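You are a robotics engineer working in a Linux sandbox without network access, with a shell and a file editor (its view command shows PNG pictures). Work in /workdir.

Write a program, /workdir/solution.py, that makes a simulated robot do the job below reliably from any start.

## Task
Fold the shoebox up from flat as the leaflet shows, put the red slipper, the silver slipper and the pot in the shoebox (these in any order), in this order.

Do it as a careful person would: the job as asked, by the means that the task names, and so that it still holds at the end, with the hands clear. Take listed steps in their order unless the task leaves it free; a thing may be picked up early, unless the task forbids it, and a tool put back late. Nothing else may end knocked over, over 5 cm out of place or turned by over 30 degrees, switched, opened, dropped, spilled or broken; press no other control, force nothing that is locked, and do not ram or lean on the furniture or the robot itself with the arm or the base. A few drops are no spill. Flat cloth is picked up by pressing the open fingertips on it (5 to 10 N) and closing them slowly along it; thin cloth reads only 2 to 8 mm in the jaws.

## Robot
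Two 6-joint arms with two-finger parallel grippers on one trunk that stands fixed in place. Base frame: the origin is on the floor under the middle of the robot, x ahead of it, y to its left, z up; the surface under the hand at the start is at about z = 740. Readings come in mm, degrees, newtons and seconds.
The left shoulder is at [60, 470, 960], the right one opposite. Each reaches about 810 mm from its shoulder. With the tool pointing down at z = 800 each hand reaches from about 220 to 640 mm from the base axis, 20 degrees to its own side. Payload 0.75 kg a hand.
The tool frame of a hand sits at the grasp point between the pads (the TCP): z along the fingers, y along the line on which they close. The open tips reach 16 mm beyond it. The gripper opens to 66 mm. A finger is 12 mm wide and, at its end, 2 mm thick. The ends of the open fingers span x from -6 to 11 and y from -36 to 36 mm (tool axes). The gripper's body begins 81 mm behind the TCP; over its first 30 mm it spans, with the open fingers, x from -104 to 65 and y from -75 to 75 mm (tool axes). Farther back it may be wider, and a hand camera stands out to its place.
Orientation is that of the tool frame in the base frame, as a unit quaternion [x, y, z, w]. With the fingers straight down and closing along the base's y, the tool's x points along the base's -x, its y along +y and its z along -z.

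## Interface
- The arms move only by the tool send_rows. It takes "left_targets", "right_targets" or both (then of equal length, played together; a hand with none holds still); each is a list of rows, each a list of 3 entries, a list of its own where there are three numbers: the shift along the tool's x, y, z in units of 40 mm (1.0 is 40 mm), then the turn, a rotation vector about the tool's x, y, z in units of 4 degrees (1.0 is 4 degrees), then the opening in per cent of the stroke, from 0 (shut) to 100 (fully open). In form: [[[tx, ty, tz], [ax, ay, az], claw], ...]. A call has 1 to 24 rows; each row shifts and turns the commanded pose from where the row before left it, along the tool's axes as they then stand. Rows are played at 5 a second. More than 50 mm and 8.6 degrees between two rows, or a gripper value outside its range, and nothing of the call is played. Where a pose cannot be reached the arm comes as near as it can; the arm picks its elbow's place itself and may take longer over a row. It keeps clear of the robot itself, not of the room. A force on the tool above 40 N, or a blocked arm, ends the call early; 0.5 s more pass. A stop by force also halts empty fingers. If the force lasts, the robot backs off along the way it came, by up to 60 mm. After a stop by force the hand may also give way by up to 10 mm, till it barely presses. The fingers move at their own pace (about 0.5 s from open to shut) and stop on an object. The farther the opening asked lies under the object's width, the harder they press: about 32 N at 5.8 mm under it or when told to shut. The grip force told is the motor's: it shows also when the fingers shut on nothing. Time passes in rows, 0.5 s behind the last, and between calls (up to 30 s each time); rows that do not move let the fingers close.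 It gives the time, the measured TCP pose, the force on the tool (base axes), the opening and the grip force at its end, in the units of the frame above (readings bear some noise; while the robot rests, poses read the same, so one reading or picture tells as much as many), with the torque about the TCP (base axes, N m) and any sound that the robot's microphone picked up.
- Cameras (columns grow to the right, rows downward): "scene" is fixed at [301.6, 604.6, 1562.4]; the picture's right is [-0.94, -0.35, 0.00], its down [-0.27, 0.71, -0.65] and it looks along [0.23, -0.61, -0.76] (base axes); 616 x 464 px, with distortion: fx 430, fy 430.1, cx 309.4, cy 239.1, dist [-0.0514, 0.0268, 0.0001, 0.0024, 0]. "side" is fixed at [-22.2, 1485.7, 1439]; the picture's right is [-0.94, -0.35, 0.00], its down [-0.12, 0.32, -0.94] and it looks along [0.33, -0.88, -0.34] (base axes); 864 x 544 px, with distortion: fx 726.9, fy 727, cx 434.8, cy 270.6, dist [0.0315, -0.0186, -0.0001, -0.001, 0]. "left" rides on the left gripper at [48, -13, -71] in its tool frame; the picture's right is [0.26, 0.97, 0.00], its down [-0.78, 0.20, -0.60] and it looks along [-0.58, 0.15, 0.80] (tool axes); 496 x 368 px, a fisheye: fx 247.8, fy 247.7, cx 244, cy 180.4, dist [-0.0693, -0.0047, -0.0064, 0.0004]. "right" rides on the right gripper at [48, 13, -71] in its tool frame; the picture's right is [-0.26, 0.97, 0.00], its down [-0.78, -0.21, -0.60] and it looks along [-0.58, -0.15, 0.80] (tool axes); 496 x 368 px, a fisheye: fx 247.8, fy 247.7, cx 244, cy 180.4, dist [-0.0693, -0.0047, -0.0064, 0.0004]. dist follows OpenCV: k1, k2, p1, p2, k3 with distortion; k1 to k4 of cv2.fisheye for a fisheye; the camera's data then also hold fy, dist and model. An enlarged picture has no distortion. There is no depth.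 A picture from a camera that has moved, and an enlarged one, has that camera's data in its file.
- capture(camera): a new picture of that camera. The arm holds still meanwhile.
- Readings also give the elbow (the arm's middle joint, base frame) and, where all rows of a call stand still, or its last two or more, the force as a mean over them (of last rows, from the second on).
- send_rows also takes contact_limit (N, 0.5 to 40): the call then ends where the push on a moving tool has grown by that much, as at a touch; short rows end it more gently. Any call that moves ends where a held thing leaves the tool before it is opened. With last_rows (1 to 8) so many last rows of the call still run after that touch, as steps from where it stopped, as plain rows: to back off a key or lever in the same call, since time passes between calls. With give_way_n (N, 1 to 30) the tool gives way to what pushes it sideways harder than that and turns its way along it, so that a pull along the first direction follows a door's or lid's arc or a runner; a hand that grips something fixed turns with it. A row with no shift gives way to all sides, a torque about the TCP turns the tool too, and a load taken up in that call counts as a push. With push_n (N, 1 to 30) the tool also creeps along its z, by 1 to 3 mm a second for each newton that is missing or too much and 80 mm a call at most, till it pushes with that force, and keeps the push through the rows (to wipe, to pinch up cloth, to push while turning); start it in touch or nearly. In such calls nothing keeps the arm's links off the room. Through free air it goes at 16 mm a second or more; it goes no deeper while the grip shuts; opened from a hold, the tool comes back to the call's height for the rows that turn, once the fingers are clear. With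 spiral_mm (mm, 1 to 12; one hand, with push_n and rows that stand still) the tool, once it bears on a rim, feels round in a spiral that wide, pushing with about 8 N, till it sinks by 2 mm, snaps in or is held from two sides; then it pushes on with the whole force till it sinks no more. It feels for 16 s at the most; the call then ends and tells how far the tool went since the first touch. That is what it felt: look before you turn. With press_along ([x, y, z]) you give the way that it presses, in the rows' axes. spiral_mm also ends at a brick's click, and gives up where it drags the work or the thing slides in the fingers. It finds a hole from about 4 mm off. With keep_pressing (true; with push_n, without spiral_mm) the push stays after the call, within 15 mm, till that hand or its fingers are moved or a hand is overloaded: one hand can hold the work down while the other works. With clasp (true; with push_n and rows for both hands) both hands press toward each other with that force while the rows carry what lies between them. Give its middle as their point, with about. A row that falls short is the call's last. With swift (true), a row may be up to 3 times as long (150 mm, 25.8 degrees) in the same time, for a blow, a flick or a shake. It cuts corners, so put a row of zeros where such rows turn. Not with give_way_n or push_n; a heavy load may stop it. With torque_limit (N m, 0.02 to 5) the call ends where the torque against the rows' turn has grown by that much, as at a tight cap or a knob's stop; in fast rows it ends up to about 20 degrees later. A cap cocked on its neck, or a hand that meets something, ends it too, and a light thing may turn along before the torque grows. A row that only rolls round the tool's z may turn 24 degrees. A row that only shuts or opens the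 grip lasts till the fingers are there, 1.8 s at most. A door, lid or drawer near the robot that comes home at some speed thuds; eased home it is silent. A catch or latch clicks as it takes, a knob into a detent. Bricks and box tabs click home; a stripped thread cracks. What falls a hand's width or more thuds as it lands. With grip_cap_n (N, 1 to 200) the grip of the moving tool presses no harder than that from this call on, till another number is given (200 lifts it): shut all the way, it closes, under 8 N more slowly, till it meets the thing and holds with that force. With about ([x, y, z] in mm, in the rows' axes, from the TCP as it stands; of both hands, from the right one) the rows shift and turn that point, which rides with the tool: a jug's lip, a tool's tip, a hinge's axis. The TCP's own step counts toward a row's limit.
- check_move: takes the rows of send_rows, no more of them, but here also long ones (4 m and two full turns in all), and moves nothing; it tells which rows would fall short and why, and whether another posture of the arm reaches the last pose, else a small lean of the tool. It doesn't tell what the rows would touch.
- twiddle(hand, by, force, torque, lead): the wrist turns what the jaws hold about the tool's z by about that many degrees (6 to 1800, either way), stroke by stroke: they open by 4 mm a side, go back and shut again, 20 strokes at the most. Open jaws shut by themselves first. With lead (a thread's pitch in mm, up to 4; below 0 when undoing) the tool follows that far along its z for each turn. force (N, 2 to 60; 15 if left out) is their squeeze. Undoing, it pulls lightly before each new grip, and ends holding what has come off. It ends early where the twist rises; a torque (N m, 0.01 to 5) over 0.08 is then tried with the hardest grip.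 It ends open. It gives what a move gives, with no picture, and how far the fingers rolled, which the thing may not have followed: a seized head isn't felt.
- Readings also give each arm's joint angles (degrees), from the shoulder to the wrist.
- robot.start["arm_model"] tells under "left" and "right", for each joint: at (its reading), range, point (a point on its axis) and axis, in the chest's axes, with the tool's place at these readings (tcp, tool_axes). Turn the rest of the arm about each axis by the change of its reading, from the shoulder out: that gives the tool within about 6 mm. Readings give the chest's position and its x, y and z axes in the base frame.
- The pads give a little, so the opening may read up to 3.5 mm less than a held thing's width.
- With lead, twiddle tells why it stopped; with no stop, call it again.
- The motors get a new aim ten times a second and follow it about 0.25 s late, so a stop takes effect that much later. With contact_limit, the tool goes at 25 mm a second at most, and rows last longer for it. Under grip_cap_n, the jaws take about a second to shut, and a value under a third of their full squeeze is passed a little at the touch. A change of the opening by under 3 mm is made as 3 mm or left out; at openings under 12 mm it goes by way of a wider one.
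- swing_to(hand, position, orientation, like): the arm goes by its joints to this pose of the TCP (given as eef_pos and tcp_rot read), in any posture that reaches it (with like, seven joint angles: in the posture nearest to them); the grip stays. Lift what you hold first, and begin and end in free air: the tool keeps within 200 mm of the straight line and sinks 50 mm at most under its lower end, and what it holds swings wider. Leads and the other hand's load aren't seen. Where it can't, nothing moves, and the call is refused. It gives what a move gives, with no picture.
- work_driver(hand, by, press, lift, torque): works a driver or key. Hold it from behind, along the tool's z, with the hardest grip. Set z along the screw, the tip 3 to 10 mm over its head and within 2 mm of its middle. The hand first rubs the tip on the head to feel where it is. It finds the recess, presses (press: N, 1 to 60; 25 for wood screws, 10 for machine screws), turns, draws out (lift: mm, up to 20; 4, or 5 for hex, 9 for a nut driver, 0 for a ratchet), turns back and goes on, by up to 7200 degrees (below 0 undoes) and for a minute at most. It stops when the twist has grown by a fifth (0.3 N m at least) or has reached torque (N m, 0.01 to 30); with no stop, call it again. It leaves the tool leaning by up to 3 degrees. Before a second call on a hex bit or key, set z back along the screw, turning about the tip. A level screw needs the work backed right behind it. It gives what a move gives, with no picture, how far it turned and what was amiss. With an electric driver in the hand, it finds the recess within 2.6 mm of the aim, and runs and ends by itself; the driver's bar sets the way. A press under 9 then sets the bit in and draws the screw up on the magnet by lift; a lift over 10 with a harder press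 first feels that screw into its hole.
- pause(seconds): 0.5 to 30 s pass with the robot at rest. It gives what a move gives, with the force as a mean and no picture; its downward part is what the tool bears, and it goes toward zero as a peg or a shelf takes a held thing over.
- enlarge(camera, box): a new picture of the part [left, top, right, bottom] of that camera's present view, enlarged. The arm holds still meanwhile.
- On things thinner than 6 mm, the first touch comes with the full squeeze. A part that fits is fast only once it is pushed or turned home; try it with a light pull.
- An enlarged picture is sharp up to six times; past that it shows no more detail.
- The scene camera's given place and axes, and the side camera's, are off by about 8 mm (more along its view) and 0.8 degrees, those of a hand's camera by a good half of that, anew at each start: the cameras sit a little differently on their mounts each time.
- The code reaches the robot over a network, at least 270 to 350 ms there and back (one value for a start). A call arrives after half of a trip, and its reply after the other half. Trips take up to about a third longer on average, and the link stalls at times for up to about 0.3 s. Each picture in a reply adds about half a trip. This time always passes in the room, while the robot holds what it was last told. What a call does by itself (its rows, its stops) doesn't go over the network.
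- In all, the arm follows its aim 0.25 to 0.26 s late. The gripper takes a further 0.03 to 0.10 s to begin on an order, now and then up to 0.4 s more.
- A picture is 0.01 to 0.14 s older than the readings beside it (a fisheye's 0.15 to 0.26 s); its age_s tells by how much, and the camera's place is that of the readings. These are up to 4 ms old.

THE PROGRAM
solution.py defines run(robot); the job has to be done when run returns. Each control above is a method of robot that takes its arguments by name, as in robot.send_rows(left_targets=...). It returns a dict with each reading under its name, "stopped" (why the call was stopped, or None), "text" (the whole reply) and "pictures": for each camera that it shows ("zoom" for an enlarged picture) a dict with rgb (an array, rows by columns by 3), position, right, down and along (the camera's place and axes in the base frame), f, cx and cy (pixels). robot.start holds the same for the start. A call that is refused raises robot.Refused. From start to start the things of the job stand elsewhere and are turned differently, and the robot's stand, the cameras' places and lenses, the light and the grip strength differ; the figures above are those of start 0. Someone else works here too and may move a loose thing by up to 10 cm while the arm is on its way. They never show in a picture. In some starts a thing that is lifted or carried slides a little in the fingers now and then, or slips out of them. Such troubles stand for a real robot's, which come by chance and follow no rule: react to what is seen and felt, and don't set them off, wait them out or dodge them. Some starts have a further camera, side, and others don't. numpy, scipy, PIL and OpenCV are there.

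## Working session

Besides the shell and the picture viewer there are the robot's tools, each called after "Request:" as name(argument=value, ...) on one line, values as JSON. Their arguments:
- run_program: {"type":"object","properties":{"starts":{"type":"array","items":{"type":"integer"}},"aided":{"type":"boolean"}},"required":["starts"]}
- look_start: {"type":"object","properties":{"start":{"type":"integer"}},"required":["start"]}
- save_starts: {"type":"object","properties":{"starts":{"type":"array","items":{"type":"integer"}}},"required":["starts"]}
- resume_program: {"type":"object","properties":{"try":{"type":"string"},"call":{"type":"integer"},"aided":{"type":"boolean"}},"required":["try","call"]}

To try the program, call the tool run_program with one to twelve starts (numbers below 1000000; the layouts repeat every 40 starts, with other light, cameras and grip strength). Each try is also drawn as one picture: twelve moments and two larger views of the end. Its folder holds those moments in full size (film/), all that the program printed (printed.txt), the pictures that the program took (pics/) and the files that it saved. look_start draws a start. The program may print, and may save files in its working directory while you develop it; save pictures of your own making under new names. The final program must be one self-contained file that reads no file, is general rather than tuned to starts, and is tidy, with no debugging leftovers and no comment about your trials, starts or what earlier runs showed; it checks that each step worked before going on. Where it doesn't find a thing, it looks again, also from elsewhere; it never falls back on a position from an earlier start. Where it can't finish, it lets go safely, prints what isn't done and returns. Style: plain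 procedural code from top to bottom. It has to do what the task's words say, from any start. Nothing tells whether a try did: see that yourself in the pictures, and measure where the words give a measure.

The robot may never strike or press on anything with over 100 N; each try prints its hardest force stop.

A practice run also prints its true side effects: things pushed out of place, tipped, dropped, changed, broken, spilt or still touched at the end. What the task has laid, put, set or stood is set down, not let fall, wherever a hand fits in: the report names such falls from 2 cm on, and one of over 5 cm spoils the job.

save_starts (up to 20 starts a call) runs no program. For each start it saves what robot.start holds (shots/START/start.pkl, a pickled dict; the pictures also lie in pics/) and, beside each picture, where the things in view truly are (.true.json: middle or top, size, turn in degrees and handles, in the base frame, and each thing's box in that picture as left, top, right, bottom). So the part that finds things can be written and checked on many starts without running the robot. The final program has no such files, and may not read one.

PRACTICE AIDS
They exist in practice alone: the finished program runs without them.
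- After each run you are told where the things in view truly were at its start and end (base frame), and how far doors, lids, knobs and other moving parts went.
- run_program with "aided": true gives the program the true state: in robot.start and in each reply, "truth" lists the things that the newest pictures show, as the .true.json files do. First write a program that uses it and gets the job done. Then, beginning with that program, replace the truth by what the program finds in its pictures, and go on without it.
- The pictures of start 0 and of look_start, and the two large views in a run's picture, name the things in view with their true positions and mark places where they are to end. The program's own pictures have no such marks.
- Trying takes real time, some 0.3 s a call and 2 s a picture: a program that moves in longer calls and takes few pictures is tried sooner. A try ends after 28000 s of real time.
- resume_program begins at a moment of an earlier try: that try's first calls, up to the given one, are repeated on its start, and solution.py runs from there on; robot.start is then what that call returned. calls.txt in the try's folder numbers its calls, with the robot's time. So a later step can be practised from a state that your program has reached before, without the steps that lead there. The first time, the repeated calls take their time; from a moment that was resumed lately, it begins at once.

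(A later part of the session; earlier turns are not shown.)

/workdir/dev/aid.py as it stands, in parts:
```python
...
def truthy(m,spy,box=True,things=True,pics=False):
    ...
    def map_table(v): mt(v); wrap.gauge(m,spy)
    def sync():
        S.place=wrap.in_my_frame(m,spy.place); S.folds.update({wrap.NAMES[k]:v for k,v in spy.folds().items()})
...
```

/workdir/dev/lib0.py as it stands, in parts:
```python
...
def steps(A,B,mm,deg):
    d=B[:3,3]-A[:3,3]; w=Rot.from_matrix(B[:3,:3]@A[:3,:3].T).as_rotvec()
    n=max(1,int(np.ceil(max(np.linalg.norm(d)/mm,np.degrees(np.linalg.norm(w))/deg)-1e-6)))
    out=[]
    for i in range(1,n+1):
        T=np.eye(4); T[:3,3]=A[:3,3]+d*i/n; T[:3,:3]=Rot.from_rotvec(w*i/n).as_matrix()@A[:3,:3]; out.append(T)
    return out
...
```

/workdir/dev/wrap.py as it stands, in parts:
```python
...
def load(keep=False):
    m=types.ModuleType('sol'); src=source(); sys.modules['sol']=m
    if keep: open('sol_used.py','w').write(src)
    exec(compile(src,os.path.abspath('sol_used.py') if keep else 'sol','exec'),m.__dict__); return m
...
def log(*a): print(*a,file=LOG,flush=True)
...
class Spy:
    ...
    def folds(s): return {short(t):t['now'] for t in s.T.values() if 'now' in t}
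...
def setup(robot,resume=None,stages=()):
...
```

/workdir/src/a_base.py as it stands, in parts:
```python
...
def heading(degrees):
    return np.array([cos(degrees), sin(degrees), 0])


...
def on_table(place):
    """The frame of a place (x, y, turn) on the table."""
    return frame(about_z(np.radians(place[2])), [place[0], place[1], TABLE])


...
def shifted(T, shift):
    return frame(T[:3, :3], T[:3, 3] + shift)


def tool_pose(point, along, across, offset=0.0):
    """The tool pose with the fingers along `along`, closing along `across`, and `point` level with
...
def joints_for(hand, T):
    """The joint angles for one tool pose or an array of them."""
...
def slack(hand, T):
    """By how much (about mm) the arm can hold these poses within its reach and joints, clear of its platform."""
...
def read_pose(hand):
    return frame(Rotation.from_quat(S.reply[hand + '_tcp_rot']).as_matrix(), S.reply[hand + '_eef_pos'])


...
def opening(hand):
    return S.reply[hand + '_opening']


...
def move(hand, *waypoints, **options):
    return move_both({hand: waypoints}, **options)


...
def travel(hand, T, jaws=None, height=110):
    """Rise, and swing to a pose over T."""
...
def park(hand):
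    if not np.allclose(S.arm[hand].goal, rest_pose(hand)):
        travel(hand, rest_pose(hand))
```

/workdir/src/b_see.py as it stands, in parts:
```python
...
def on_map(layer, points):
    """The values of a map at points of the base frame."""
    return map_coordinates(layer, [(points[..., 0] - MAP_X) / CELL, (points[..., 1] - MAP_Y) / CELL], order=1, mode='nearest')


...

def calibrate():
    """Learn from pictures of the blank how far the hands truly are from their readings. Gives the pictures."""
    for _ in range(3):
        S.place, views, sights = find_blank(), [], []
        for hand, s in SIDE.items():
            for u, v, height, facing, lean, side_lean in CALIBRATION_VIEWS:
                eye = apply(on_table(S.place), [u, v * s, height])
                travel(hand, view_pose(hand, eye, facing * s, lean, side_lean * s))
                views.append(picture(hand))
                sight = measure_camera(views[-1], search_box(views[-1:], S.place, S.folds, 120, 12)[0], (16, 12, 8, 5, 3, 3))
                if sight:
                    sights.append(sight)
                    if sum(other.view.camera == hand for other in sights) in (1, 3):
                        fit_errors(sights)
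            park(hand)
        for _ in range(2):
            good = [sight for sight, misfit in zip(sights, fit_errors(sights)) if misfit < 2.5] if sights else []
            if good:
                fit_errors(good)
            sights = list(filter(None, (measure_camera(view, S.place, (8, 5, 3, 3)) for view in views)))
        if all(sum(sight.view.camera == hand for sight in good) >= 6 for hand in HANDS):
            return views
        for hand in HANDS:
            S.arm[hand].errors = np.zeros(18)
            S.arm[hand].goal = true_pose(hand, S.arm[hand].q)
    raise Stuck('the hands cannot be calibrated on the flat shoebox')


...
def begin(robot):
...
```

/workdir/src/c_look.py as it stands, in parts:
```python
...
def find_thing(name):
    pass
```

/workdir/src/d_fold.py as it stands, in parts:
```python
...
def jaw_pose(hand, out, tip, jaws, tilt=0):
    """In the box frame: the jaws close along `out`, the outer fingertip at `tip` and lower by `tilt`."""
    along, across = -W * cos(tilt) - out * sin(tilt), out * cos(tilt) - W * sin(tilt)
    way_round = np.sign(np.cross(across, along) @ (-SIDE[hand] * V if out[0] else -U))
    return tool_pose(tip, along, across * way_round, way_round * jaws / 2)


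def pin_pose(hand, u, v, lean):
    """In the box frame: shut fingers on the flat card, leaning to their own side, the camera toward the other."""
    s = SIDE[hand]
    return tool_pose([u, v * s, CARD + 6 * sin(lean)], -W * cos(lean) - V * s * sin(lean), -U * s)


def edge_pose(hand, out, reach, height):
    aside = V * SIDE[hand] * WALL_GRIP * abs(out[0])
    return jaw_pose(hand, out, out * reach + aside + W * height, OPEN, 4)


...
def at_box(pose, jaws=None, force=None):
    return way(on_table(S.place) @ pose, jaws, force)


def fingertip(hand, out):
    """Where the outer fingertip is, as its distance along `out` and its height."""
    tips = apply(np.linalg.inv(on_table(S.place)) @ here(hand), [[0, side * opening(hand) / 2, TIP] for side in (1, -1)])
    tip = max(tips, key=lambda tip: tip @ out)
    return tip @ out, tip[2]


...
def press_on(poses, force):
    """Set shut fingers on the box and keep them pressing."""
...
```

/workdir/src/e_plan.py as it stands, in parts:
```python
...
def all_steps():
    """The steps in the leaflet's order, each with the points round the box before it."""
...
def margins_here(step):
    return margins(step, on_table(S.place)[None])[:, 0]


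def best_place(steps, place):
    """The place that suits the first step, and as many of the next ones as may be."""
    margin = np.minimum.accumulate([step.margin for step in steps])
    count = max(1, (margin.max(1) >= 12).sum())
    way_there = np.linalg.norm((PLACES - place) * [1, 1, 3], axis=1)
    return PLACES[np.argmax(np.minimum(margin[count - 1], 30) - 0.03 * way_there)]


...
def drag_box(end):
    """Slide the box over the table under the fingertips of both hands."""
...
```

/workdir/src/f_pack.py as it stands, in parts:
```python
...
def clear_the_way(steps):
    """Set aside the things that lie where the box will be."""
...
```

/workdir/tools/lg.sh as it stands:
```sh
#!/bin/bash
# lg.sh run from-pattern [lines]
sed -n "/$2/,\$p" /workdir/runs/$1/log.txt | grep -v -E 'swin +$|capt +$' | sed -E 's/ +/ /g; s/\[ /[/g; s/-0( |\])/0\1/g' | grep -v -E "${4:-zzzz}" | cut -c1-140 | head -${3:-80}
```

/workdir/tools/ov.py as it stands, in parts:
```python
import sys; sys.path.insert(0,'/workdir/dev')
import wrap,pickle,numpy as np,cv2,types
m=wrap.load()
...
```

```bash
cd /workdir; for s in 2 39 8 24; do echo "== $s"; grep RES runs/036_start$s/log.txt | sed -E 's/RES //; s/ +/ /g; s/\[ /[/; s/ t[0-9]+$//; s/moved//' | cut -c1-110; done | awk '!/margin/ || 1' | head -140
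```

```text
== 2
margin [28.1 -53.2] left [349.1 27.8 11.8]
BW F BAD from -0.0: -0.0(o66) 3.6(o66) 0.0(o65) rest 0.0  [-2.2 0.8 1.1]
BW S BAD from 0.0: 0.3(o52) 0.0(o50) 0.0(o50) rest 0.0  [-0.8 0.4 0.3]
BW E BAD from 0.0: 0.0(o65) 3.4(o64) 0.4(o50) rest 0.4  [-2.4 0.8 0.9]
BW G BAD from 0.4: 0.4(o66) 4.5(o66) 0.0(o65) rest 0.0  [-1. 0.8 0.5]
BW C BAD from 0.0: -0.0(o66) 4.1(o66) -0.0(o66) rest -0.0  [-1. 0.4 0.6]
BW B BAD from -0.0: -0.0(o63) 0.2(o28) 0.2(o0) 0.2(o0) rest 0.2  [-1.4 0.8 0.4]
BW A BAD from 0.2: 0.6(o53) 1.3(o43) 1.3(o16) 1.3(o0) rest 1.3  [-0.2 0.2 0.4]
margin [-31.2 -5.6] right [340.1 32.1 16.3]
FW F BAD from 0.1: 0.1(o66) 0.1(o66) 0.1(o66) rest -0.0  [0. 0.2 -0. ]
FW S BAD from -0.0: -0.0(o51) -0.0(o51) -0.0(o51) rest -0.0  [0. 0. 0.]
FW E BAD from -0.0: -0.0(o50) -0.0(o50) -0.0(o50) rest -0.0  [0. 0. 0.]
FW G BAD from -0.0: -0.0(o66) -0.0(o66) -0.0(o66) rest -0.0  [0. 0. 0.]
FW C BAD from -0.0: -0.0(o66) -0.0(o66) -0.0(o66) rest -0.0  [0. 0. 0.]
FW B BAD from -0.0: -0.0(o0) -0.0(o0) -0.0(o0) -0.0(o0) rest -0.0  [0. 0. 0.]
FW A BAD from -0.0: -0.0(o0) -0.0(o0) -0.0(o0) -0.0(o0) rest -0.0  [0. 0. 0.]
margin [16.9 -60.2] left [341.1 31.5 16.5]
BW F BAD from 0.0: -0.0(o66) 3.4(o66) 0.0(o65) rest 0.0  [-2. 0.6 0.8]
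BW S BAD from 0.0: 0.3(o52) 0.0(o50) 0.0(o50) rest 0.0  [-0.2 0.2 0.2]
BW E BAD from 0.0: 0.0(o65) 3.9(o64) 0.0(o50) rest 0.0  [-1.8 0.8 0.8]
BW G BAD from 0.0: 0.0(o66) 4.0(o66) 0.2(o66) rest 0.2  [-0.8 0.2 0.4]
BW C BAD from 0.2: 0.2(o66) 4.6(o66) -0.0(o66) rest -0.0  [-1.4 0.8 1. ]
BW B BAD from -0.0: 0.3(o64) 0.0(o27) 0.0(o0) 0.0(o0) rest 0.0  [-0.6 0.4 0.2]
BW A BAD from 0.0: 0.5(o0) 0.5(o0) 0.5(o0) 0.5(o0) rest 0.5  [-0.2 0.4 0.1]
margin [-31.2 -4. ] right [334.5 35.8 20. ]
FW F BAD from 0.1: 0.1(o66) 0.1(o66) 0.1(o66) rest -0.0  [-0.2 0. -0.1]
FW S BAD from -0.0: -0.0(o50) -0.0(o50) -0.0(o50) rest -0.0  [0. 0.2 0. ]
FW E BAD from -0.0: -0.0(o50) -0.0(o50) -0.0(o50) rest -0.0  [-0.2 0. 0. ]
FW G BAD from -0.0: -0.0(o66) -0.0(o66) -0.0(o66) rest -0.0  [0. 0.2 0. ]
FW C BAD from -0.0: -0.0(o66) -0.0(o66) -0.0(o66) rest -0.0  [0. 0. 0.]
FW B BAD from -0.0: -0.0(o1) -0.0(o1) -0.0(o1) -0.0(o1) rest -0.0  [-0.2 0. 0. ]
FW A BAD from -0.0: -0.0(o0) -0.0(o0) -0.0(o0) -0.0(o0) rest -0.0  [0. 0. 0.]
== 39
margin [3.5 -71. ] left [387.8 2.7 16.5]
BW F BAD from 0.1: 0.0(o66) 3.5(o66) 0.2(o65) rest 0.2  [-1.6 0.6 0.9]
BW S BAD from 0.2: 0.2(o65) 3.9(o65) 0.0(o52) rest 0.0  [-0.2 0.4 0.2]
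BW E BAD from 0.0: -0.0(o65) 3.8(o64) 0.2(o54) rest 0.2  [-2.2 0.4 1.1]
BW G BAD from 0.2: 0.2(o66) 4.0(o66) 0.4(o65) rest 0.4  [-0.4 0.4 0.5]
BW C BAD from 0.4: 0.3(o66) 0.6(o66) 0.7(o66) rest 0.7  [-1.4 0.4 0.6]
BW B OK from 0.7: 0.7(o58) 5.1(o43) 6.3(o43) 13.1(o43) rest -0.0  [-2.8 1. 1.3]
BW A BAD from -0.0: 0.0(o52) 1.3(o50) 0.3(o36) 0.3(o12) rest 0.3  [0. 0.8 0.4]
margin [-19.9 37.8] right [379.8 7.1 21.1]
FW F BAD from 0.2: -0.0(o66) 2.8(o66) 0.1(o66) rest 0.1  [2.4 1.2 1. ]
FW S BAD from 0.1: 0.1(o58) 3.1(o58) 0.2(o50) rest 0.2  [-0.2 0. 0.1]
FW E BAD from 0.2: -0.0(o64) 3.0(o62) 0.0(o52) rest 0.0  [1.8 1.2 0.7]
FW G BAD from 0.0: -0.0(o66) 3.5(o66) 0.4(o65) rest 0.4  [0.2 0. 0.1]
FW C BAD from 0.4: 0.3(o66) 0.9(o66) 6.3(o66) rest 0.1  [1. 0.4 0.2]
FW B BAD from 0.1: 0.0(o54) 0.3(o45) 1.3(o45) 5.6(o45) rest 0.3  [5.2 1. 2.6]
FW A BAD from 0.3: 0.3(o54) 1.5(o54) 1.7(o54) 4.2(o54) rest 0.6  [0.2 0. 0.1]
margin [2.2 -96.3] left [391.2 11.1 26.1]
BW F BAD from 0.3: 0.1(o66) 3.4(o66) 0.3(o65) rest 0.3  [-2.8 0. 1.3]
BW S OK from 0.3: 0.3(o61) 4.1(o61) 11.6(o57) rest 0.0  [-0.2 0. 0. ]
BW E BAD from 0.0: 0.0(o64) 2.3(o63) 1.1(o49) rest 1.1  [-2.4 0. 0.9]
BW G BAD from -0.0: -0.0(o66) 3.8(o66) 0.6(o65) rest 0.6  [-0.2 0. 0.1]
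BW C OK from 0.6: 0.6(o66) 2.2(o66) 7.6(o66) rest -0.0  [-1.8 0.8 0.9]
BW B BAD from -0.0: 0.7(o63) 0.3(o30) 0.3(o0) 0.3(o0) rest 0.3  [0. 0.2 0.1]
BW A BAD from 0.3: 0.6(o0) 0.6(o0) 0.6(o0) 0.6(o0) rest 0.6  [0. 0. 0.]
margin [-22.3 13.6] right [383.8 11.3 29.5]
FW F OK from 0.5: 0.3(o66) 2.7(o66) 10.9(o66) rest 0.0  [2. 1.4 0.6]
FW S BAD from 0.0: 0.0(o56) 0.0(o50) 0.0(o50) rest 0.0  [-0.4 0. 0.2]
FW E BAD from 0.0: -0.0(o65) 3.5(o62) 0.0(o50) rest 0.5  [1.4 1. 0.8]
FW G BAD from 0.5: 0.5(o66) 4.0(o65) 0.0(o64) rest 0.0  [-0.2 0.2 0. ]
FW C BAD from 0.0: 0.0(o66) 0.0(o66) 0.0(o66) rest 0.0  [2.2 0.4 1. ]
FW B BAD from 0.0: 0.0(o51) 1.2(o45) 2.2(o45) 3.7(o45) rest 0.7  [3. 1.4 1.6]
FW A BAD from 0.7: 0.8(o51) 1.7(o51) 2.6(o52) 5.3(o52) rest 0.4  [-0.2 0. 0.1]
== 8
margin [-107.2 4.8] right [409.8 -33.4 -15.9]
BW F BAD from 0.1: -0.0(o66) 3.0(o66) 0.4(o65) rest 0.4  [-2.6 -0.4 -0.9]
BW S BAD from 0.4: 0.5(o58) 3.7(o58) 0.0(o51) rest 0.0  [-0.6 -0.2 -0.3]
BW E BAD from 0.0: -0.0(o64) 1.8(o57) 0.9(o49) rest 0.9  [-2.8 -0.2 -1.2]
BW G BAD from -0.0: -0.0(o66) 3.3(o66) 0.7(o66) rest 0.7  [-0.4 0. -0.3]
BW C OK from 0.7: 0.6(o66) 2.3(o66) 7.5(o66) rest 0.1  [-1.8 -0.8 -0.9]
BW B OK from 0.1: -0.0(o58) 0.3(o42) 4.2(o42) 10.4(o42) rest -0.0  [-1.8 -0.6 -0.9]
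BW A BAD from -0.0: -0.0(o52) 0.5(o37) 0.5(o11) 0.5(o0) rest 0.5  [-0.4 -0.4 -0.3]
margin [16.8 -21.2] left [399. -36.2 -20.6]
FW F BAD from 0.3: -0.0(o66) 3.0(o66) 0.5(o66) rest 0.5  [2. -1.2 -0.9]
FW S BAD from 0.5: 0.4(o64) 3.4(o59) 0.1(o51) rest 0.5  [-0.4 0.2 -0.1]
FW E BAD from 0.5: 0.3(o64) 3.3(o63) 0.0(o50) rest 0.0  [0.8 -0.6 -0.4]
FW G BAD from 0.0: 0.0(o66) 3.3(o66) 0.5(o66) rest 0.5  [0. 0. 0.]
FW C BAD from 0.5: 0.4(o66) 1.6(o66) 4.7(o66) rest 0.5  [1.6 -0.6 -0.3]
FW B BAD from 0.5: 0.5(o64) 1.9(o53) 3.0(o53) 5.4(o53) rest 0.3  [2. -1. -1.]
FW A BAD from 0.3: 0.3(o51) 2.4(o52) 1.8(o46) 1.2(o0) rest 1.2  [2.4 -0.2 -0.9]
margin [-126.3 13.5] right [409. -40. -24.2]
BW F OK from 0.4: 0.5(o66) 3.5(o66) 11.7(o66) rest -0.0  [-1.4 -0.2 -0.6]
BW S BAD from -0.0: 0.0(o58) 3.4(o58) 0.3(o50) rest 0.3  [0. 0. 0.]
BW E BAD from 0.3: 0.2(o63) 2.9(o59) 0.0(o51) rest 0.0  [-2.6 -0.8 -1.2]
BW G BAD from 0.0: 0.0(o66) 3.5(o66) 0.7(o65) rest 0.7  [-0.2 0. 0. ]
BW C OK from 0.7: 0.6(o66) 3.0(o66) 9.5(o66) rest -0.0  [-1.2 -0.4 -0.7]
BW B BAD from -0.0: -0.0(o60) 0.0(o28) 0.0(o0) 0.0(o0) rest 0.0  [-0.6 -0.4 -0.4]
BW A BAD from 0.0: -0.0(o52) 0.2(o52) -0.0(o29) -0.0(o0) rest -0.0  [-0.2 -0.2 -0.2]
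margin [5.4 -40.6] left [402.6 -42. -27.4]
FW F BAD from 0.1: -0.0(o66) 2.6(o66) 0.2(o66) rest 0.2  [2.6 -0.6 -1.1]
FW S BAD from 0.2: 0.1(o58) 3.4(o56) 0.0(o52) rest 0.1  [0. 0. 0.]
FW E BAD from 0.1: -0.0(o65) 2.8(o64) 0.0(o51) rest 0.1  [1.6 -0.4 -0.7]
FW G BAD from 0.1: 0.1(o66) 3.1(o66) 0.0(o65) rest 0.0  [0. 0. 0.]
FW C BAD from 0.0: -0.0(o66) 0.2(o66) 3.3(o66) rest 1.0  [2.8 -0.2 -1.2]
FW B BAD from -0.0: -0.0(o63) 0.3(o55) 0.8(o56) 2.3(o55) rest 1.0  [3.2 -0.6 -1.8]
FW A BAD from -0.0: -0.0(o60) 0.6(o60) 2.0(o60) 1.1(o46) rest 1.1  [0.2 0. -0.1]
== 24
margin [-103.8 13.5] right [402.6 -29.7 -18.2]
BW F BAD from 0.1: -0.0(o66) 3.4(o66) 0.5(o65) rest 0.5  [-1.8 -0.4 -0.8]
BW S OK from 0.5: 0.9(o54) 3.9(o55) 10.8(o54) rest 0.0  [-0.2 -0.4 -0.3]
BW E BAD from 0.0: -0.0(o64) 3.6(o63) 0.8(o51) rest 0.8  [-2.4 -0.6 -0.9]
BW G BAD from 0.8: 0.8(o66) 4.5(o66) 0.0(o65) rest 0.0  [-0.6 -0.2 -0.5]
BW C BAD from 0.0: -0.0(o66) 2.2(o66) 0.4(o66) rest 0.4  [-1. -0.4 -0.4]
BW B OK from 0.4: 0.4(o64) 1.6(o43) 6.6(o43) 11.1(o43) rest -0.0  [-2.8 -1. -1.6]
BW A BAD from -0.0: 0.1(o51) 1.0(o32) 1.0(o0) 1.0(o0) rest 1.0  [-0.2 -0.4 -0.3]
margin [19.1 -21.5] left [394.6 -34.9 -22.9]
FW F BAD from 0.1: -0.0(o66) 2.8(o66) 0.2(o65) rest 0.2  [5. -1. -2.]
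FW S BAD from 0.2: 0.2(o62) 3.8(o62) 0.0(o52) rest 0.0  [0. 0. 0.]
FW E OK from 0.0: 0.1(o65) 3.2(o62) 10.9(o61) rest 0.0  [3. -1. -1.3]
FW G BAD from 0.0: -0.0(o66) 3.4(o66) 0.6(o65) rest 0.6  [0. 0. 0.]
FW C BAD from 0.6: 0.7(o66) 1.4(o66) 4.6(o66) rest 0.3  [1.6 -1. -0.9]
FW B BAD from 0.3: -0.0(o61) 0.6(o54) 1.8(o54) 4.0(o54) rest 0.7  [2.6 0. -1.3]
FW A BAD from 0.7: 0.8(o53) 2.0(o53) 3.1(o54) 4.2(o53) rest 0.6  [0.2 -0.2 -0.1]
margin [-132. 3.4] right [409. -37.7 -28.7]
BW F BAD from 0.3: 0.3(o66) 4.0(o66) 0.0(o65) rest 0.0  [-0.8 0. -0.4]
BW S BAD from 0.0: -0.0(o51) 0.0(o50) 0.0(o50) rest 0.0  [0. 0. 0.]
BW E BAD from 0.0: -0.0(o64) 3.5(o58) 0.5(o50) rest 0.5  [-1.6 -0.4 -0.7]
BW G BAD from 0.5: 0.5(o66) 4.0(o66) 0.1(o65) rest 0.1  [0.2 -0.4 -0.1]
BW C BAD from 0.1: 0.1(o66) 1.7(o66) 1.0(o66) rest 1.0  [-0.6 0. -0.3]
BW B BAD from -0.0: -0.0(o60) -0.0(o28) -0.0(o0) -0.0(o0) rest -0.0  [0. -0.2 -0.1]
BW A BAD from -0.0: -0.0(o49) 0.0(o29) 0.0(o0) 0.0(o0) rest 0.0  [0. -0.2 0. ]
margin [3.5 -46. ] left [406. -39.1 -30.3]
FW F BAD from 0.5: -0.0(o66) 1.9(o66) 0.9(o66) rest 0.9  [5. -2. -2.8]
FW S BAD from -0.0: 0.0(o65) 0.5(o52) 0.4(o49) rest 0.6  [-0.2 0.2 0.1]
FW E BAD from 0.6: 0.3(o64) 3.6(o63) 0.0(o50) rest 0.0  [2.4 -1.4 -0.8]
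FW G BAD from 0.0: -0.0(o66) 3.3(o66) 0.3(o65) rest 0.3  [0. -0.4 -0.2]
FW C BAD from 0.3: -0.0(o66) 0.4(o66) 4.5(o66) rest 0.5  [2.6 -0.4 -1. ]
FW B BAD from 0.5: 0.5(o63) 1.4(o53) 3.2(o53) 5.4(o53) rest 0.3  [3.4 -1.4 -1.7]
FW A BAD from 0.3: 0.2(o60) 2.8(o60) 1.1(o44) 1.1(o17) rest 1.1  [0. 0. 0.]
```

```bash
cd /workdir; grep -n 'RES BW C OK' -B9 runs/036_start8/log.txt | head -10 | cut -c1-120; grep -n 'RES BW F OK' -B8 runs/036_start8/log.txt | cut -c1-120;  grep -n 'RES BW B OK' -B11 runs/036_start24/log.txt | cut -c1-120; for n in 026 028 030 032; do echo "== $n"; grep -E ' z.* A.*;|^#$' runs/${n}_start39/log.txt | tr -d '\n' | sed -E 's/ +/ /g' | cut -c1-700; echo; done
```

```text
127-#113 220s   R[-2  1  1] F[ 8  9 -4] o66.0/0   
128-#114 221s   R[1 0 5] F[-5 -3 -4] o66.0/0   
129-RES BW G BAD from -0.0: -0.0(o66) 3.3(o66) 0.7(o66) rest 0.7 moved [-0.4  0.  -0.3] t8
130-#115 222s   R[-0 -2  0] F[-14 -11   1] o66.0/0   
131-#116 225s   R[-1 -2  1] F[23  8 -0] o66.0/0   
132-#117 227s   R[-1 -3 -1] F[22  7 -5] o66.0/0 [402_-33_-18.8] BW=2  
133-#118 228s   R[-2 -4 -2] F[13  1 -6] o66.0/0 [401_-33_-19.1] BW=8  
134-#119 230s   R[-1 -2 -1] F[14 10 -4] o66.0/0 [401_-33_-19.2]  
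135-#120 231s   R[-1 -2 -2] F[-2 -1 -5] o66.0/0   
136:RES BW C OK  from 0.7: 0.6(o66) 2.3(o66) 7.5(o66) rest 0.1 moved [-1.8 -0.8 -0.9] t7
238-#211 439s  swin   
239-#212 441s   R[0 1 2] F[4 3 3] o65.5/0   
240-#213 442s   R[0 1 2] F[4 1 3] o65.5/0   
241-#214 444s   R[-1 -1  1] F[22  3  0] o66.0/2 [408_-38_-24.4]  
242-#215 447s   R[-2 -2 -0] F[14  1  2] o66.0/2 [407_-38_-24.8] BW=4  
243-#216 449s   R[-2 -1  0] F[17  4  3] o65.8/1 BW=12  
244-#217 451s   R[-1  1  1] F[ 4  4 -4] o65.5/0   
245-#218 452s   R[ 1 -0  5] F[-4 -3 -3] o65.5/0   
246:RES BW F OK  from 0.4: 0.5(o66) 3.5(o66) 11.7(o66) rest -0.0 moved [-1.4 -0.2 -0.6] t8
134-#119 224s   R[-0 -1 -0] F[ 3  2 -5] o66.0/0   
135-RES BW C BAD from 0.0: -0.0(o66) 2.2(o66) 0.4(o66) rest 0.4 moved [-1.  -0.4 -0.4] t7
136-#120 225s   R[-1 -3  2] F[-11  -8   1] o66.0/0 [393_-34_-21.3]  
137-#121 228s   R[-1 -1  0] F[13  3 12] o66.0/0   
138-#122 234s   R[-0 -2  0] F[ 1 -6  7] o63.9/3 [393_-34_-21.4]  
139-#123 236s   R[ 0 -2  0] F[ 2 -5  3] o60.9/3 [392_-34_-21.7]  
140-#124 239s   R[ 4 -9 -0] F[10 -3 -5] o43.2/5 [390_-35_-22.7] BW=2  
141-#125 240s   R[ 4 -9  2] F[21  5 -5] o43.2/5 [390_-35_-22.9] BW=7  
142-#126 242s   R[ 4 -9 -1] F[15  0 -6] o43.2/5 BW=11  
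143-#127 243s   R[-5  0  0] F[10  9 -5] o66.0/0   
144-#128 244s   R[-2 -1 -1] F[ 1  0 -4] o66.0/0   
145:RES BW B OK  from 0.4: 0.4(o64) 1.6(o43) 6.6(o43) 11.1(o43) rest -0.0 moved [-2.8 -1.  -1.6] t18
== 026
 0.6 z0.2 o54 A-0.0; 0.7 z1.8 o54 A1.3; 0.7 z2.4 o54 A1.3; 0.6 z2.8 o54 A1.3; 0.5 z3.3 o54 A1.3; 1.2 z5.5 o66 A1.0;# 0.1 z0.2 o45 A0.8; -0.1 z1.1 o46 A1.6; -2.5 z17.5 o46 A18.6; -1.0 z-2.4 o52 A0.0; -11.4 z3.5 o38 A1.2; 2.9 z6.8 o66 A1.2;# -0.9 z-2.0 o41 A1.1; -2.0 z7.3 o24 A10.4; -14.7 z34.3 o11 A40.8; -4.8 z-0.8 o44 A14.6; -7.6 z8.4 o31 A24.5; 8.5 z11.8 o66 A17.1;# -4.2 z-2.1 o47 A12.9; -8.3 z10.5 o27 A26.2; -24.6 z31.3 o11 A53.0; -7.5 z-0.1 o43 A21.6; -10.2 z10.4 o27 A30.0; 8.3 z9.8 o66 A23.5;# -8.3 z-1.9 o45 A21.4; -12.2 z10.4 o28 A32.4; -28.9 z28.1 o11 A56.6; -7.1 z-1.5 o46 A18.9; -12.2 z9.6 o28 A31.1; 6.2 z8.7 o66 A27.1;# -10.4 z1.0 o40 A26.4; -15.2 z10.8 o27 A36.3; -30.9 z26.3 o12 A58

== 028
 0.0 z-0.2 o56 A0.0/0.3/-0.1; -0.3 z1.1 o54 A0.4/0.3/-0.1; -0.1 z1.2 o54 A0.5/0.3/-0.0; -0.1 z1.5 o54 A0.7/0.3/-0.0; -0.3 z2.7 o54 A1.2/0.3/-0.0; 1.8 z4.0 o66 A0.7/0.3/-0.0;# 0.0 z-0.5 o48 A0.6/0.3/-0.0; -0.2 z0.4 o48 A0.8/0.3/-0.0; -4.9 z21.4 o49 A-0.0/11.3/12.2;

== 030

== 032
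```

```bash
cd /workdir; tools/lg.sh 036_start13 '> clear_the' 60 | tail -42
```

```text
> clear_the_way @46 [333 -46 34.0] 
#51 80s carry:1132 L[-2 0 0] F[0 0 3] o65.9/0 
#52 82s carry:1135 L[-2 0 -1] F[2 0 10] o44.6/12 
#53 84s carry:1142 L[0 -1 0] F[0 -1 -6] o44.5/12 
#54 87s carry:1143 L[0 0 0] F[-8 2 1] o44.5/12 
#56 90s carry:1144 L[-1 1 0] F[0 0 4] o44.5/13 
#57 91s carry:1144 L[-2 1 -1] F[-2 1 8] o44.5/13 
#58 93s withdraw:819 L[-1 2 -1] F[1 0 4] o56.4/0 
#59 95s withdraw:820 L[0 1 0] F[0 0 -5] o56.4/0 
< clear_the_way @61 -> None est [335.9 -48.9 33.9] [333 -46 34.0] 
> place_box @61 [333 -46 34.0] 
> drag_box [360. 30. 20.] @61 [333 -46 34.0] 
#62 98s press_on:811 L[1 1 2] F[4 -1 -4] o3.4/0 
#64 103s press_on:811 R[1 1 1] F[0 -1 0] o4.0/0 
#66 106s press_on:813 L[0 -1 8] F[1 -2 4] o3.4/0 R[-1 1 -1] F[2 1 2] o4.0/0 left hand out of reach, approached as far as the arm can: row 5 
#67 108s press_on:814 L[0 -1 23] F[0 0 3] o3.4/0 R[-1 0 9] F[2 0 3] o4.0/0 left hand out of reach, approached as far as the arm can: row 1 (
#68 110s drag_box:1081 L[-41 -59 19] F[3 -6 -6] o3.4/0 R[3 -34 11] F[-7 -6 2] o4.0/0 left hand out of reach, approached as far as the arm ca
#69 112s drag_box:1082 L[-33 -65 29] F[1 -1 -5] o3.4/0 R[8 -35 24] F[-1 -1 -4] o4.0/0 
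< drag_box @69 -> None est [360. 30. 20.] [333 -46 34.0] 
> drag_box [360. 30. 20.] @71 [333 -46 34.0] 
#75 125s press_on:813 L[-1 -1 9] F[0 -1 3] o3.4/0 R[0 3 -1] F[2 2 3] o4.0/0 left hand out of reach, approached as far as the arm can: row 5 
#76 126s press_on:814 L[-1 -1 23] F[0 -1 4] o3.4/0 R[-1 2 10] F[2 1 3] o4.0/0 left hand out of reach, approached as far as the arm can: row 
#77 128s drag_box:1081 L[-42 -63 20] F[4 -7 -4] o3.4/0 R[4 -37 9] F[-4 -4 2] o4.0/0 left hand out of reach, approached as far as the arm can
#78 131s drag_box:1082 L[-33 -72 30] F[1 -1 -5] o3.4/0 R[9 -38 24] F[-1 0 -4] o4.0/0 
< drag_box @78 -> None est [360. 30. 20.] [333 -46 34.0] 
> drag_box [360. 30. 20.] @80 [333 -46 34.0] 
#84 144s press_on:813 L[-1 0 9] F[0 -1 4] o3.4/0 R[-3 1 -1] F[3 2 2] o4.0/0 left hand out of reach, approached as far as the arm can: row 5 
#85 145s press_on:814 L[-1 0 23] F[0 -2 4] o3.4/0 R[-3 1 9] F[1 1 2] o4.0/0 left hand out of reach, approached as far as the arm can: row 1 
#86 147s drag_box:1081 L[-42 -64 21] F[3 -6 -5] o3.4/0 R[5 -39 9] F[-7 -5 2] o4.0/0 left hand out of reach, approached as far as the arm can
#87 150s drag_box:1082 L[-33 -70 31] F[2 0 -6] o3.4/0 R[7 -38 25] F[-1 0 -5] o4.0/0 
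< drag_box @87 -> None est [360. 30. 20.] [333 -46 34.0] 
> drag_box [360. 30. 20.] @89 [333 -46 34.0] 
#93 163s press_on:813 L[-1 0 8] F[1 -1 2] o3.4/0 R[-2 0 0] F[2 -1 3] o4.0/0 left hand out of reach, approached as far as the arm can: row 5 
#94 164s press_on:814 L[-1 0 23] F[0 -1 4] o3.4/0 R[-2 0 7] F[-4 -3 2] o4.0/0 left hand out of reach, approached as far as the arm can: row 
#95 166s drag_box:1081 L[-41 -63 19] F[4 -6 -5] o3.4/0 R[4 -39 9] F[-7 -7 3] o4.0/0 left hand out of reach, approached as far as the arm can
#96 168s drag_box:1082 L[-32 -69 30] F[1 -1 -6] o3.4/0 R[7 -39 25] F[-2 0 -5] o4.0/0 
< drag_box @96 -> None est [360. 30. 20.] [333 -46 34.0] 
```

```bash
cd /workdir; grep -E '^#(66|67|68) ' runs/036_start13/log.txt | cut -c60-700; cat > /tmp/a.py <<'EOF'
import sys; sys.path.insert(0,'/workdir/tools')
from ov import *
S=m.S; vars(S).update(pickle.load(open('/workdir/runs/036_start13/state_0061.pkl','rb')))
for hand in m.HANDS:
  for spot in [(u,50,17) for u in (0,-35,35)]+[(u,v,l) for u in (0,40) for v in (145,) for l in (10,)]:
    T=m.on_table(S.place)@m.pin_pose(hand,*spot); print(hand,spot,T[:3,3],m.slack(hand,T).round(),np.degrees(m.joints_for(hand,T)), m.on_map(S.inside_table,T[None,:3,3]))
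EOF
python3 /tmp/a.py
```

```text
 1 -1] F[2 1 2] o4.0/0    left hand out of reach, approached as far as the arm can: row 5 (row 5: the arm would meet the robot's body; short by 9.0 mm and 0.0 degrees)
 0  9] F[2 0 3] o4.0/0    left hand out of reach, approached as far as the arm can: row 1 (row 1: the arm would meet the robot's body; short by 4.0 mm and 0.0 degrees)
[  3 -34  11] F[-7 -6  2] o4.0/0    left hand out of reach, approached as far as the arm can: row 5 (row 5: joint 6 at its end (1 is at the shoulder); short by 11.0 mm and 2.0 degrees)
left (0, 50, 17) [305.3  -3.5 758.8] -3.0 [  63.4   42.1   87.8   -3.9   33.2 -169.7] [129.3]
left (-35, 50, 17) [276.3 -23.1 758.8] 8.0 [  67.6   43.    86.1   -5.9   34.4 -164.1] [100.2]
left (35, 50, 17) [334.4  16.  758.8] -15.0 [  59.2   41.7   88.8   -1.7   32.6 -175.6] [158.5]
left (0, 145, 10) [253.4  73.7 758.5] -8.0 [  64.7   32.2  106.9   -2.9   31.  -169.1] [77.7]
left (40, 145, 10) [286.6  96.1 758.5] -16.0 [  59.    31.7  107.9   -1.    30.4 -176.2] [111.1]
right (0, 50, 17) [366.4 -94.3 758.8] 51.0 [44.  41.5 89.1 22.6 48.6 85.1] [189.9]
right (-35, 50, 17) [ 337.3 -113.8  758.8] 60.0 [44.8 36.8 98.9 24.6 43.7 83.1] [160.8]
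right (35, 50, 17) [395.4 -74.7 758.8] 40.0 [43.3 46.9 78.  20.9 54.1 87.2] [219.]
right (0, 145, 10) [ 418.3 -171.5  758.5] 54.0 [35.5 39.8 91.2 13.2 49.4 83. ] [241.5]
right (40, 145, 10) [ 451.5 -149.2  758.5] 42.0 [35.4 46.  78.6 12.1 55.7 84.6] [274.8]
```

View /workdir/runs/036_start13/film.png

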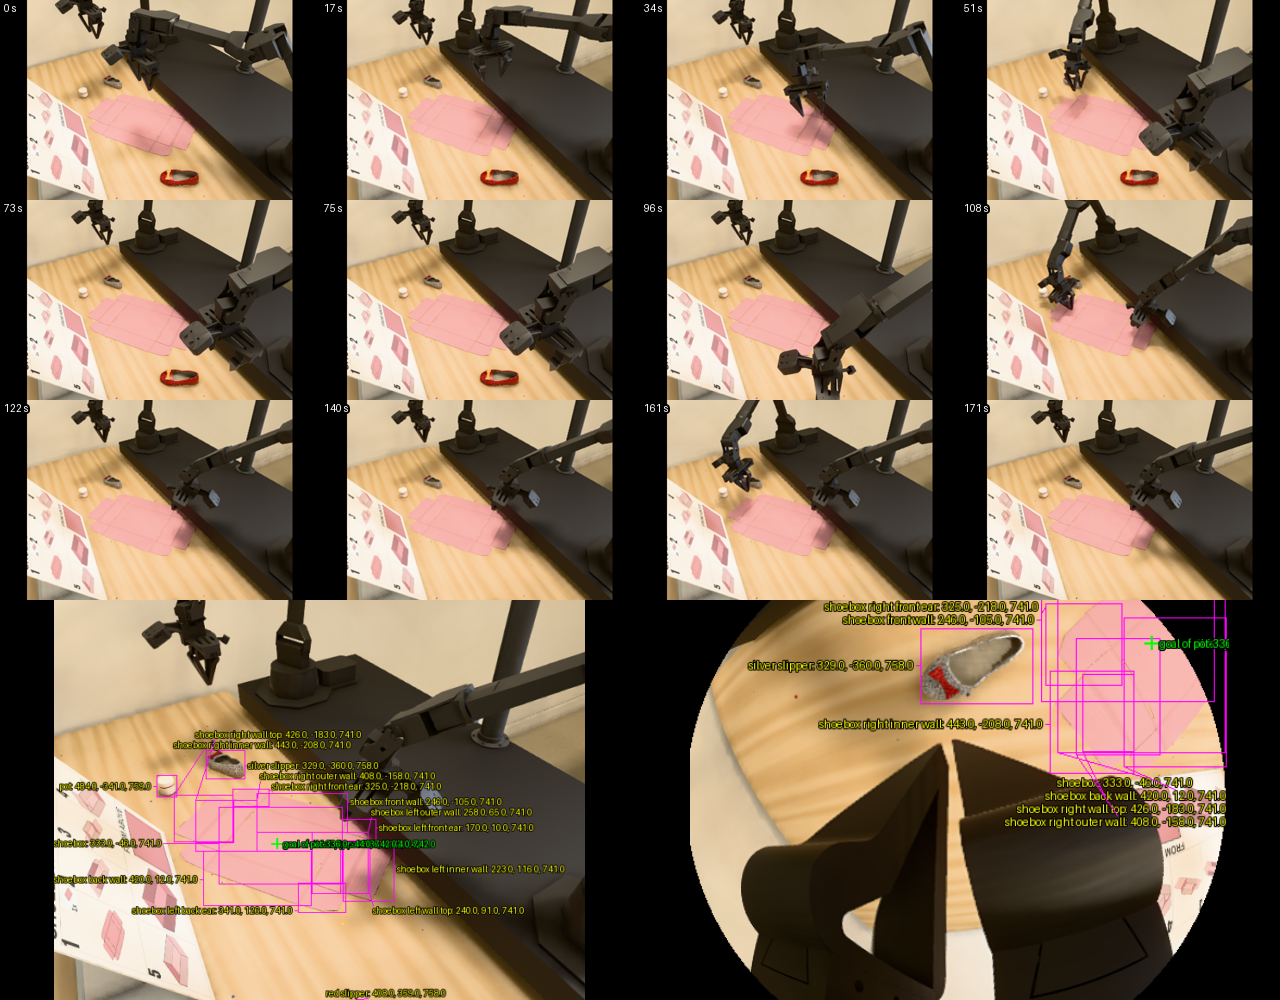

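```bash
cd /workdir; cat tools/clear.py | head -50; cat > solution.py <<'EOF'
import sys; sys.path.insert(0,'/workdir/dev')
import wrap, aid, pickle, re, numpy as np
from wrap import log
from scipy.spatial.transform import Rotation
def run(robot):
    m,spy=wrap.setup(robot,stages=('calibrate','clear_the_way','drag_box','place_box'))
    aid.truthy(m,spy); S=m.S; U,V,W=np.eye(3); way,move,at_box=m.way,m.move,m.at_box; sin,cos=m.sin,m.cos; Z=np.zeros(3)
    m.begin(spy)
    D=[]
    for y in (150,0):
      for lean in (0,17,-10):
        for roll in range(-90,181,30):
            T=m.tool_pose([340,y,742],-W*cos(lean)-V*sin(lean),m.heading(90-roll)); T0=m.shifted(T,W*150); T1=m.shifted(T,-U*170)
            P=[m.read_pose('left'),T0,T,T1]; rows=[]
            for a,b in zip(P,P[1:]):
                s=np.linalg.inv(a)@b; rows.append([(s[:3,3]/40).tolist(),(np.degrees(Rotation.from_matrix(s[:3,:3]).as_rotvec())/4).tolist(),100.])
            try: D.append((y,lean,roll,T1,robot.check_move(left_targets=rows)['text']))
            except robot.Refused as e: D.append((y,lean,roll,T1,str(e)))
    pickle.dump(D,open('plat.pkl','wb'))
    m.map_table(m.calibrate()); steps=m.all_steps()
    for n in m.PACKING: m.find_thing(n)
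    m.clear_the_way(steps)
    def trial(hand,out,edge,names,var):
        m.sync(); N=m.on_table(S.place)[:3,:3]@out; aside=V*m.SIDE[hand]*55*abs(out[0]); p0=spy.place.copy(); t0=spy.t; A=[]; span=57 if out[0] else 90
        def ang(): F=spy.folds(); return F[names[0]] if len(names)==1 else (117*F[names[0]]+60*F[names[1]]+55*F[names[2]])/57.3
        def at(b,z,force=None,tilt=4,o=66,jaws=None): return at_box(m.jaw_pose(hand,out,out*(edge+b)+aside+W*z,o,tilt),jaws,force)
        def rot(t,o=66,force=None,b=-1): return at(b-o*(1-cos(t)),max(0,1.7-o*sin(t)),force,t,o)
        def rec(): A.append(f'{ang():.1f}(o{m.opening(hand):.0f})')
        rec()
        move(hand,at(8,8,Z,4,62,62),at(7,5,Z,4,62,62),mm=12,grip_cap_n=200); move(hand,at(6,0,None,4,62),way(force=-9*W),at(-1,0,-9*W-10*N,4,62),mm=2.5)
        move(hand,rot(1.5,62,-9*W-7*N),rot(-1.5,62),degrees=.7); rec()
        tilt=12 if var=='B12' else 8
        move(hand,way(jaws=66,force=Z),way(),at(8,6,None,0),at(8,5,None,tilt),mm=5,degrees=4); rec()
        if var[0]=='B':
            ff=6; move(hand,at(7,0,None,tilt),way(force=-8*W),at(-2,0,-8*W-11*N,tilt),at(-1,0,-7*W-ff*N,tilt),mm=2.5)
            move(hand,way(jaws=0),wait=1,grip_cap_n=3); rec()
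        else:
            ff=int(var[1:]); move(hand,at(7,0,None,tilt),way(force=-8*W),at(-1,0,-8*W-(ff+3)*N,tilt),mm=2.5); rec()
        move(hand,way(force=-ff*N),*[at(-1-z*z/span/2-.1*z,z,-ff*N+W*.2*z,tilt) for z in (2,4,7)],mm=1.2); rec()
        move(hand,*[at(-1-z*z/span/2-.1*z,z,-ff*N+W*.2*z,tilt) for z in (10,14)],mm=2); rec(); e=m.fingertip(hand,out)
        a=ang(); d=spy.place-p0; t=spy.t-t0
        move(hand,way(jaws=66,force=Z),way(),way(),mm=12); move(hand,at(8,12),at(8,22),mm=12,grip_cap_n=200); rest=ang()
        log(f'RES {names[0]} {var} {"OK " if a>8 else "BAD"}',*A,f'tip {e[0]-edge:.0f},{e[1]:.0f} rest {rest:.1f} {d} t{t:.0f}')
        m.sync(); move(hand,at(-8,22,None,6),at(-8,2,None,6),way(force=-8*W),way(),way(force=Z),at(-8,12),mm=8)
    for k,names in ((0,['BW']),(1,['FW']),(6,['ROW','RWT','RIW']),(0,['BW'])):
        st=steps[k]; m.sync()
        if m.margins_here(st).max()<15: m.drag_box(m.best_place([st],S.place)); m.sync()
        w=st.options[m.margins_here(st).argmax()]; hand=w.hand; log('RES margin',m.margins_here(st),hand,S.place); m.park(hand); m.park(m.OTHER[hand]); m.press_on({m.OTHER[hand]:w.pin},22)
        out,edge=(U*st.across,133.2) if k<2 else (-V,223)
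        m.travel(hand,at_box(m.edge_pose(hand,out,edge+7,0))[0],66); move(hand,at_box(m.edge_pose(hand,out,edge+8,20)),mm=20)
        for var in ('B8','C10','B12','C7'): trial(hand,out,edge,names,var)
        m.park(hand)
EOF
```

```text
import sys; sys.path.insert(0,'/workdir/tools')
from ov import *
from scipy.spatial import cKDTree
def bx(x,y,z,n=6): return np.stack(np.meshgrid(*[np.linspace(a,b,max(2,int(abs(b-a)/n)+1)) for a,b in (x,y,z)]),-1).reshape(-1,3)
def cloud(hand,o):
    s=m.SIDE[hand]; P={'rail':bx((-27,27),(-75,75),(-72,-102)),'housing':np.r_[bx((-104,-55),(-22,22),(-81,-130)),bx((-55,-30),(-15,15),(-115,-135))],'cam':bx((25,66),(-13*s-14,-13*s+14),(-58,-92)),'body':bx((-34,34),(-34,34),(-102,-235))}
    F=[]
    for d in np.arange(0,90,5):
        x0,x1=np.interp(d,[0,67,90],[-6,-27,-27]),np.interp(d,[0,67],[11,20]); t=np.interp(d,[0,67],[2.5,22])
        for k in (1,-1): F.append(bx((x0,x1),(k*o/2,k*(o/2+t)),(16-d,16-d)))
    P['finger']=np.concatenate(F); return P
def gap(h,path,pin):
    A=cloud(m.OTHER[h],3); trees={k:cKDTree(m.apply(pin,v)) for k,v in A.items()}; best=(1e9,)
    for i,(T,o) in enumerate(path):
        for k,v in cloud(h,o).items():
            w=m.apply(T,v)
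            for k2,t in trees.items():
                d=t.query(w,distance_upper_bound=80)[0].min()
                if d<best[0]: best=(round(d),i,k,k2)
    return best
if __name__=='__main__':
    h='left'; U,V,W=np.eye(3)
    for ac in (1,-1):
        st=m.wall_step(ac); o=st.options[0]
        print('wall',ac,gap(h,[(m.edge_pose(h,U*ac,140,0),66)]+[(m.wall_pose(h,U*ac,a,26),26) for a in range(30,171,20)],o.pin))
        st=m.ear_step(h,ac); print('ear',ac,gap(h,[(m.ear_pose(h,ac,a),0) for a in range(0,161,10)],st.options[0].pin))
    pin=m.end_step(h).options[0].pin
    print('roll',gap(h,[m.roll_pose(h,*t) for t in m.ROLL],pin))
    print('drag',gap(h,[(m.pin_pose(h,0,50,17),3)],pin))
    for name,p in (('wallpin',m.wall_step(-1).options[0].pin),('pin',pin)):
        for k,v in cloud('right',3).items():
            w=m.apply(p,v); w=w[w[:,2]<62]
            if len(w): print(name,k,w.min(0),w.max(0))
```

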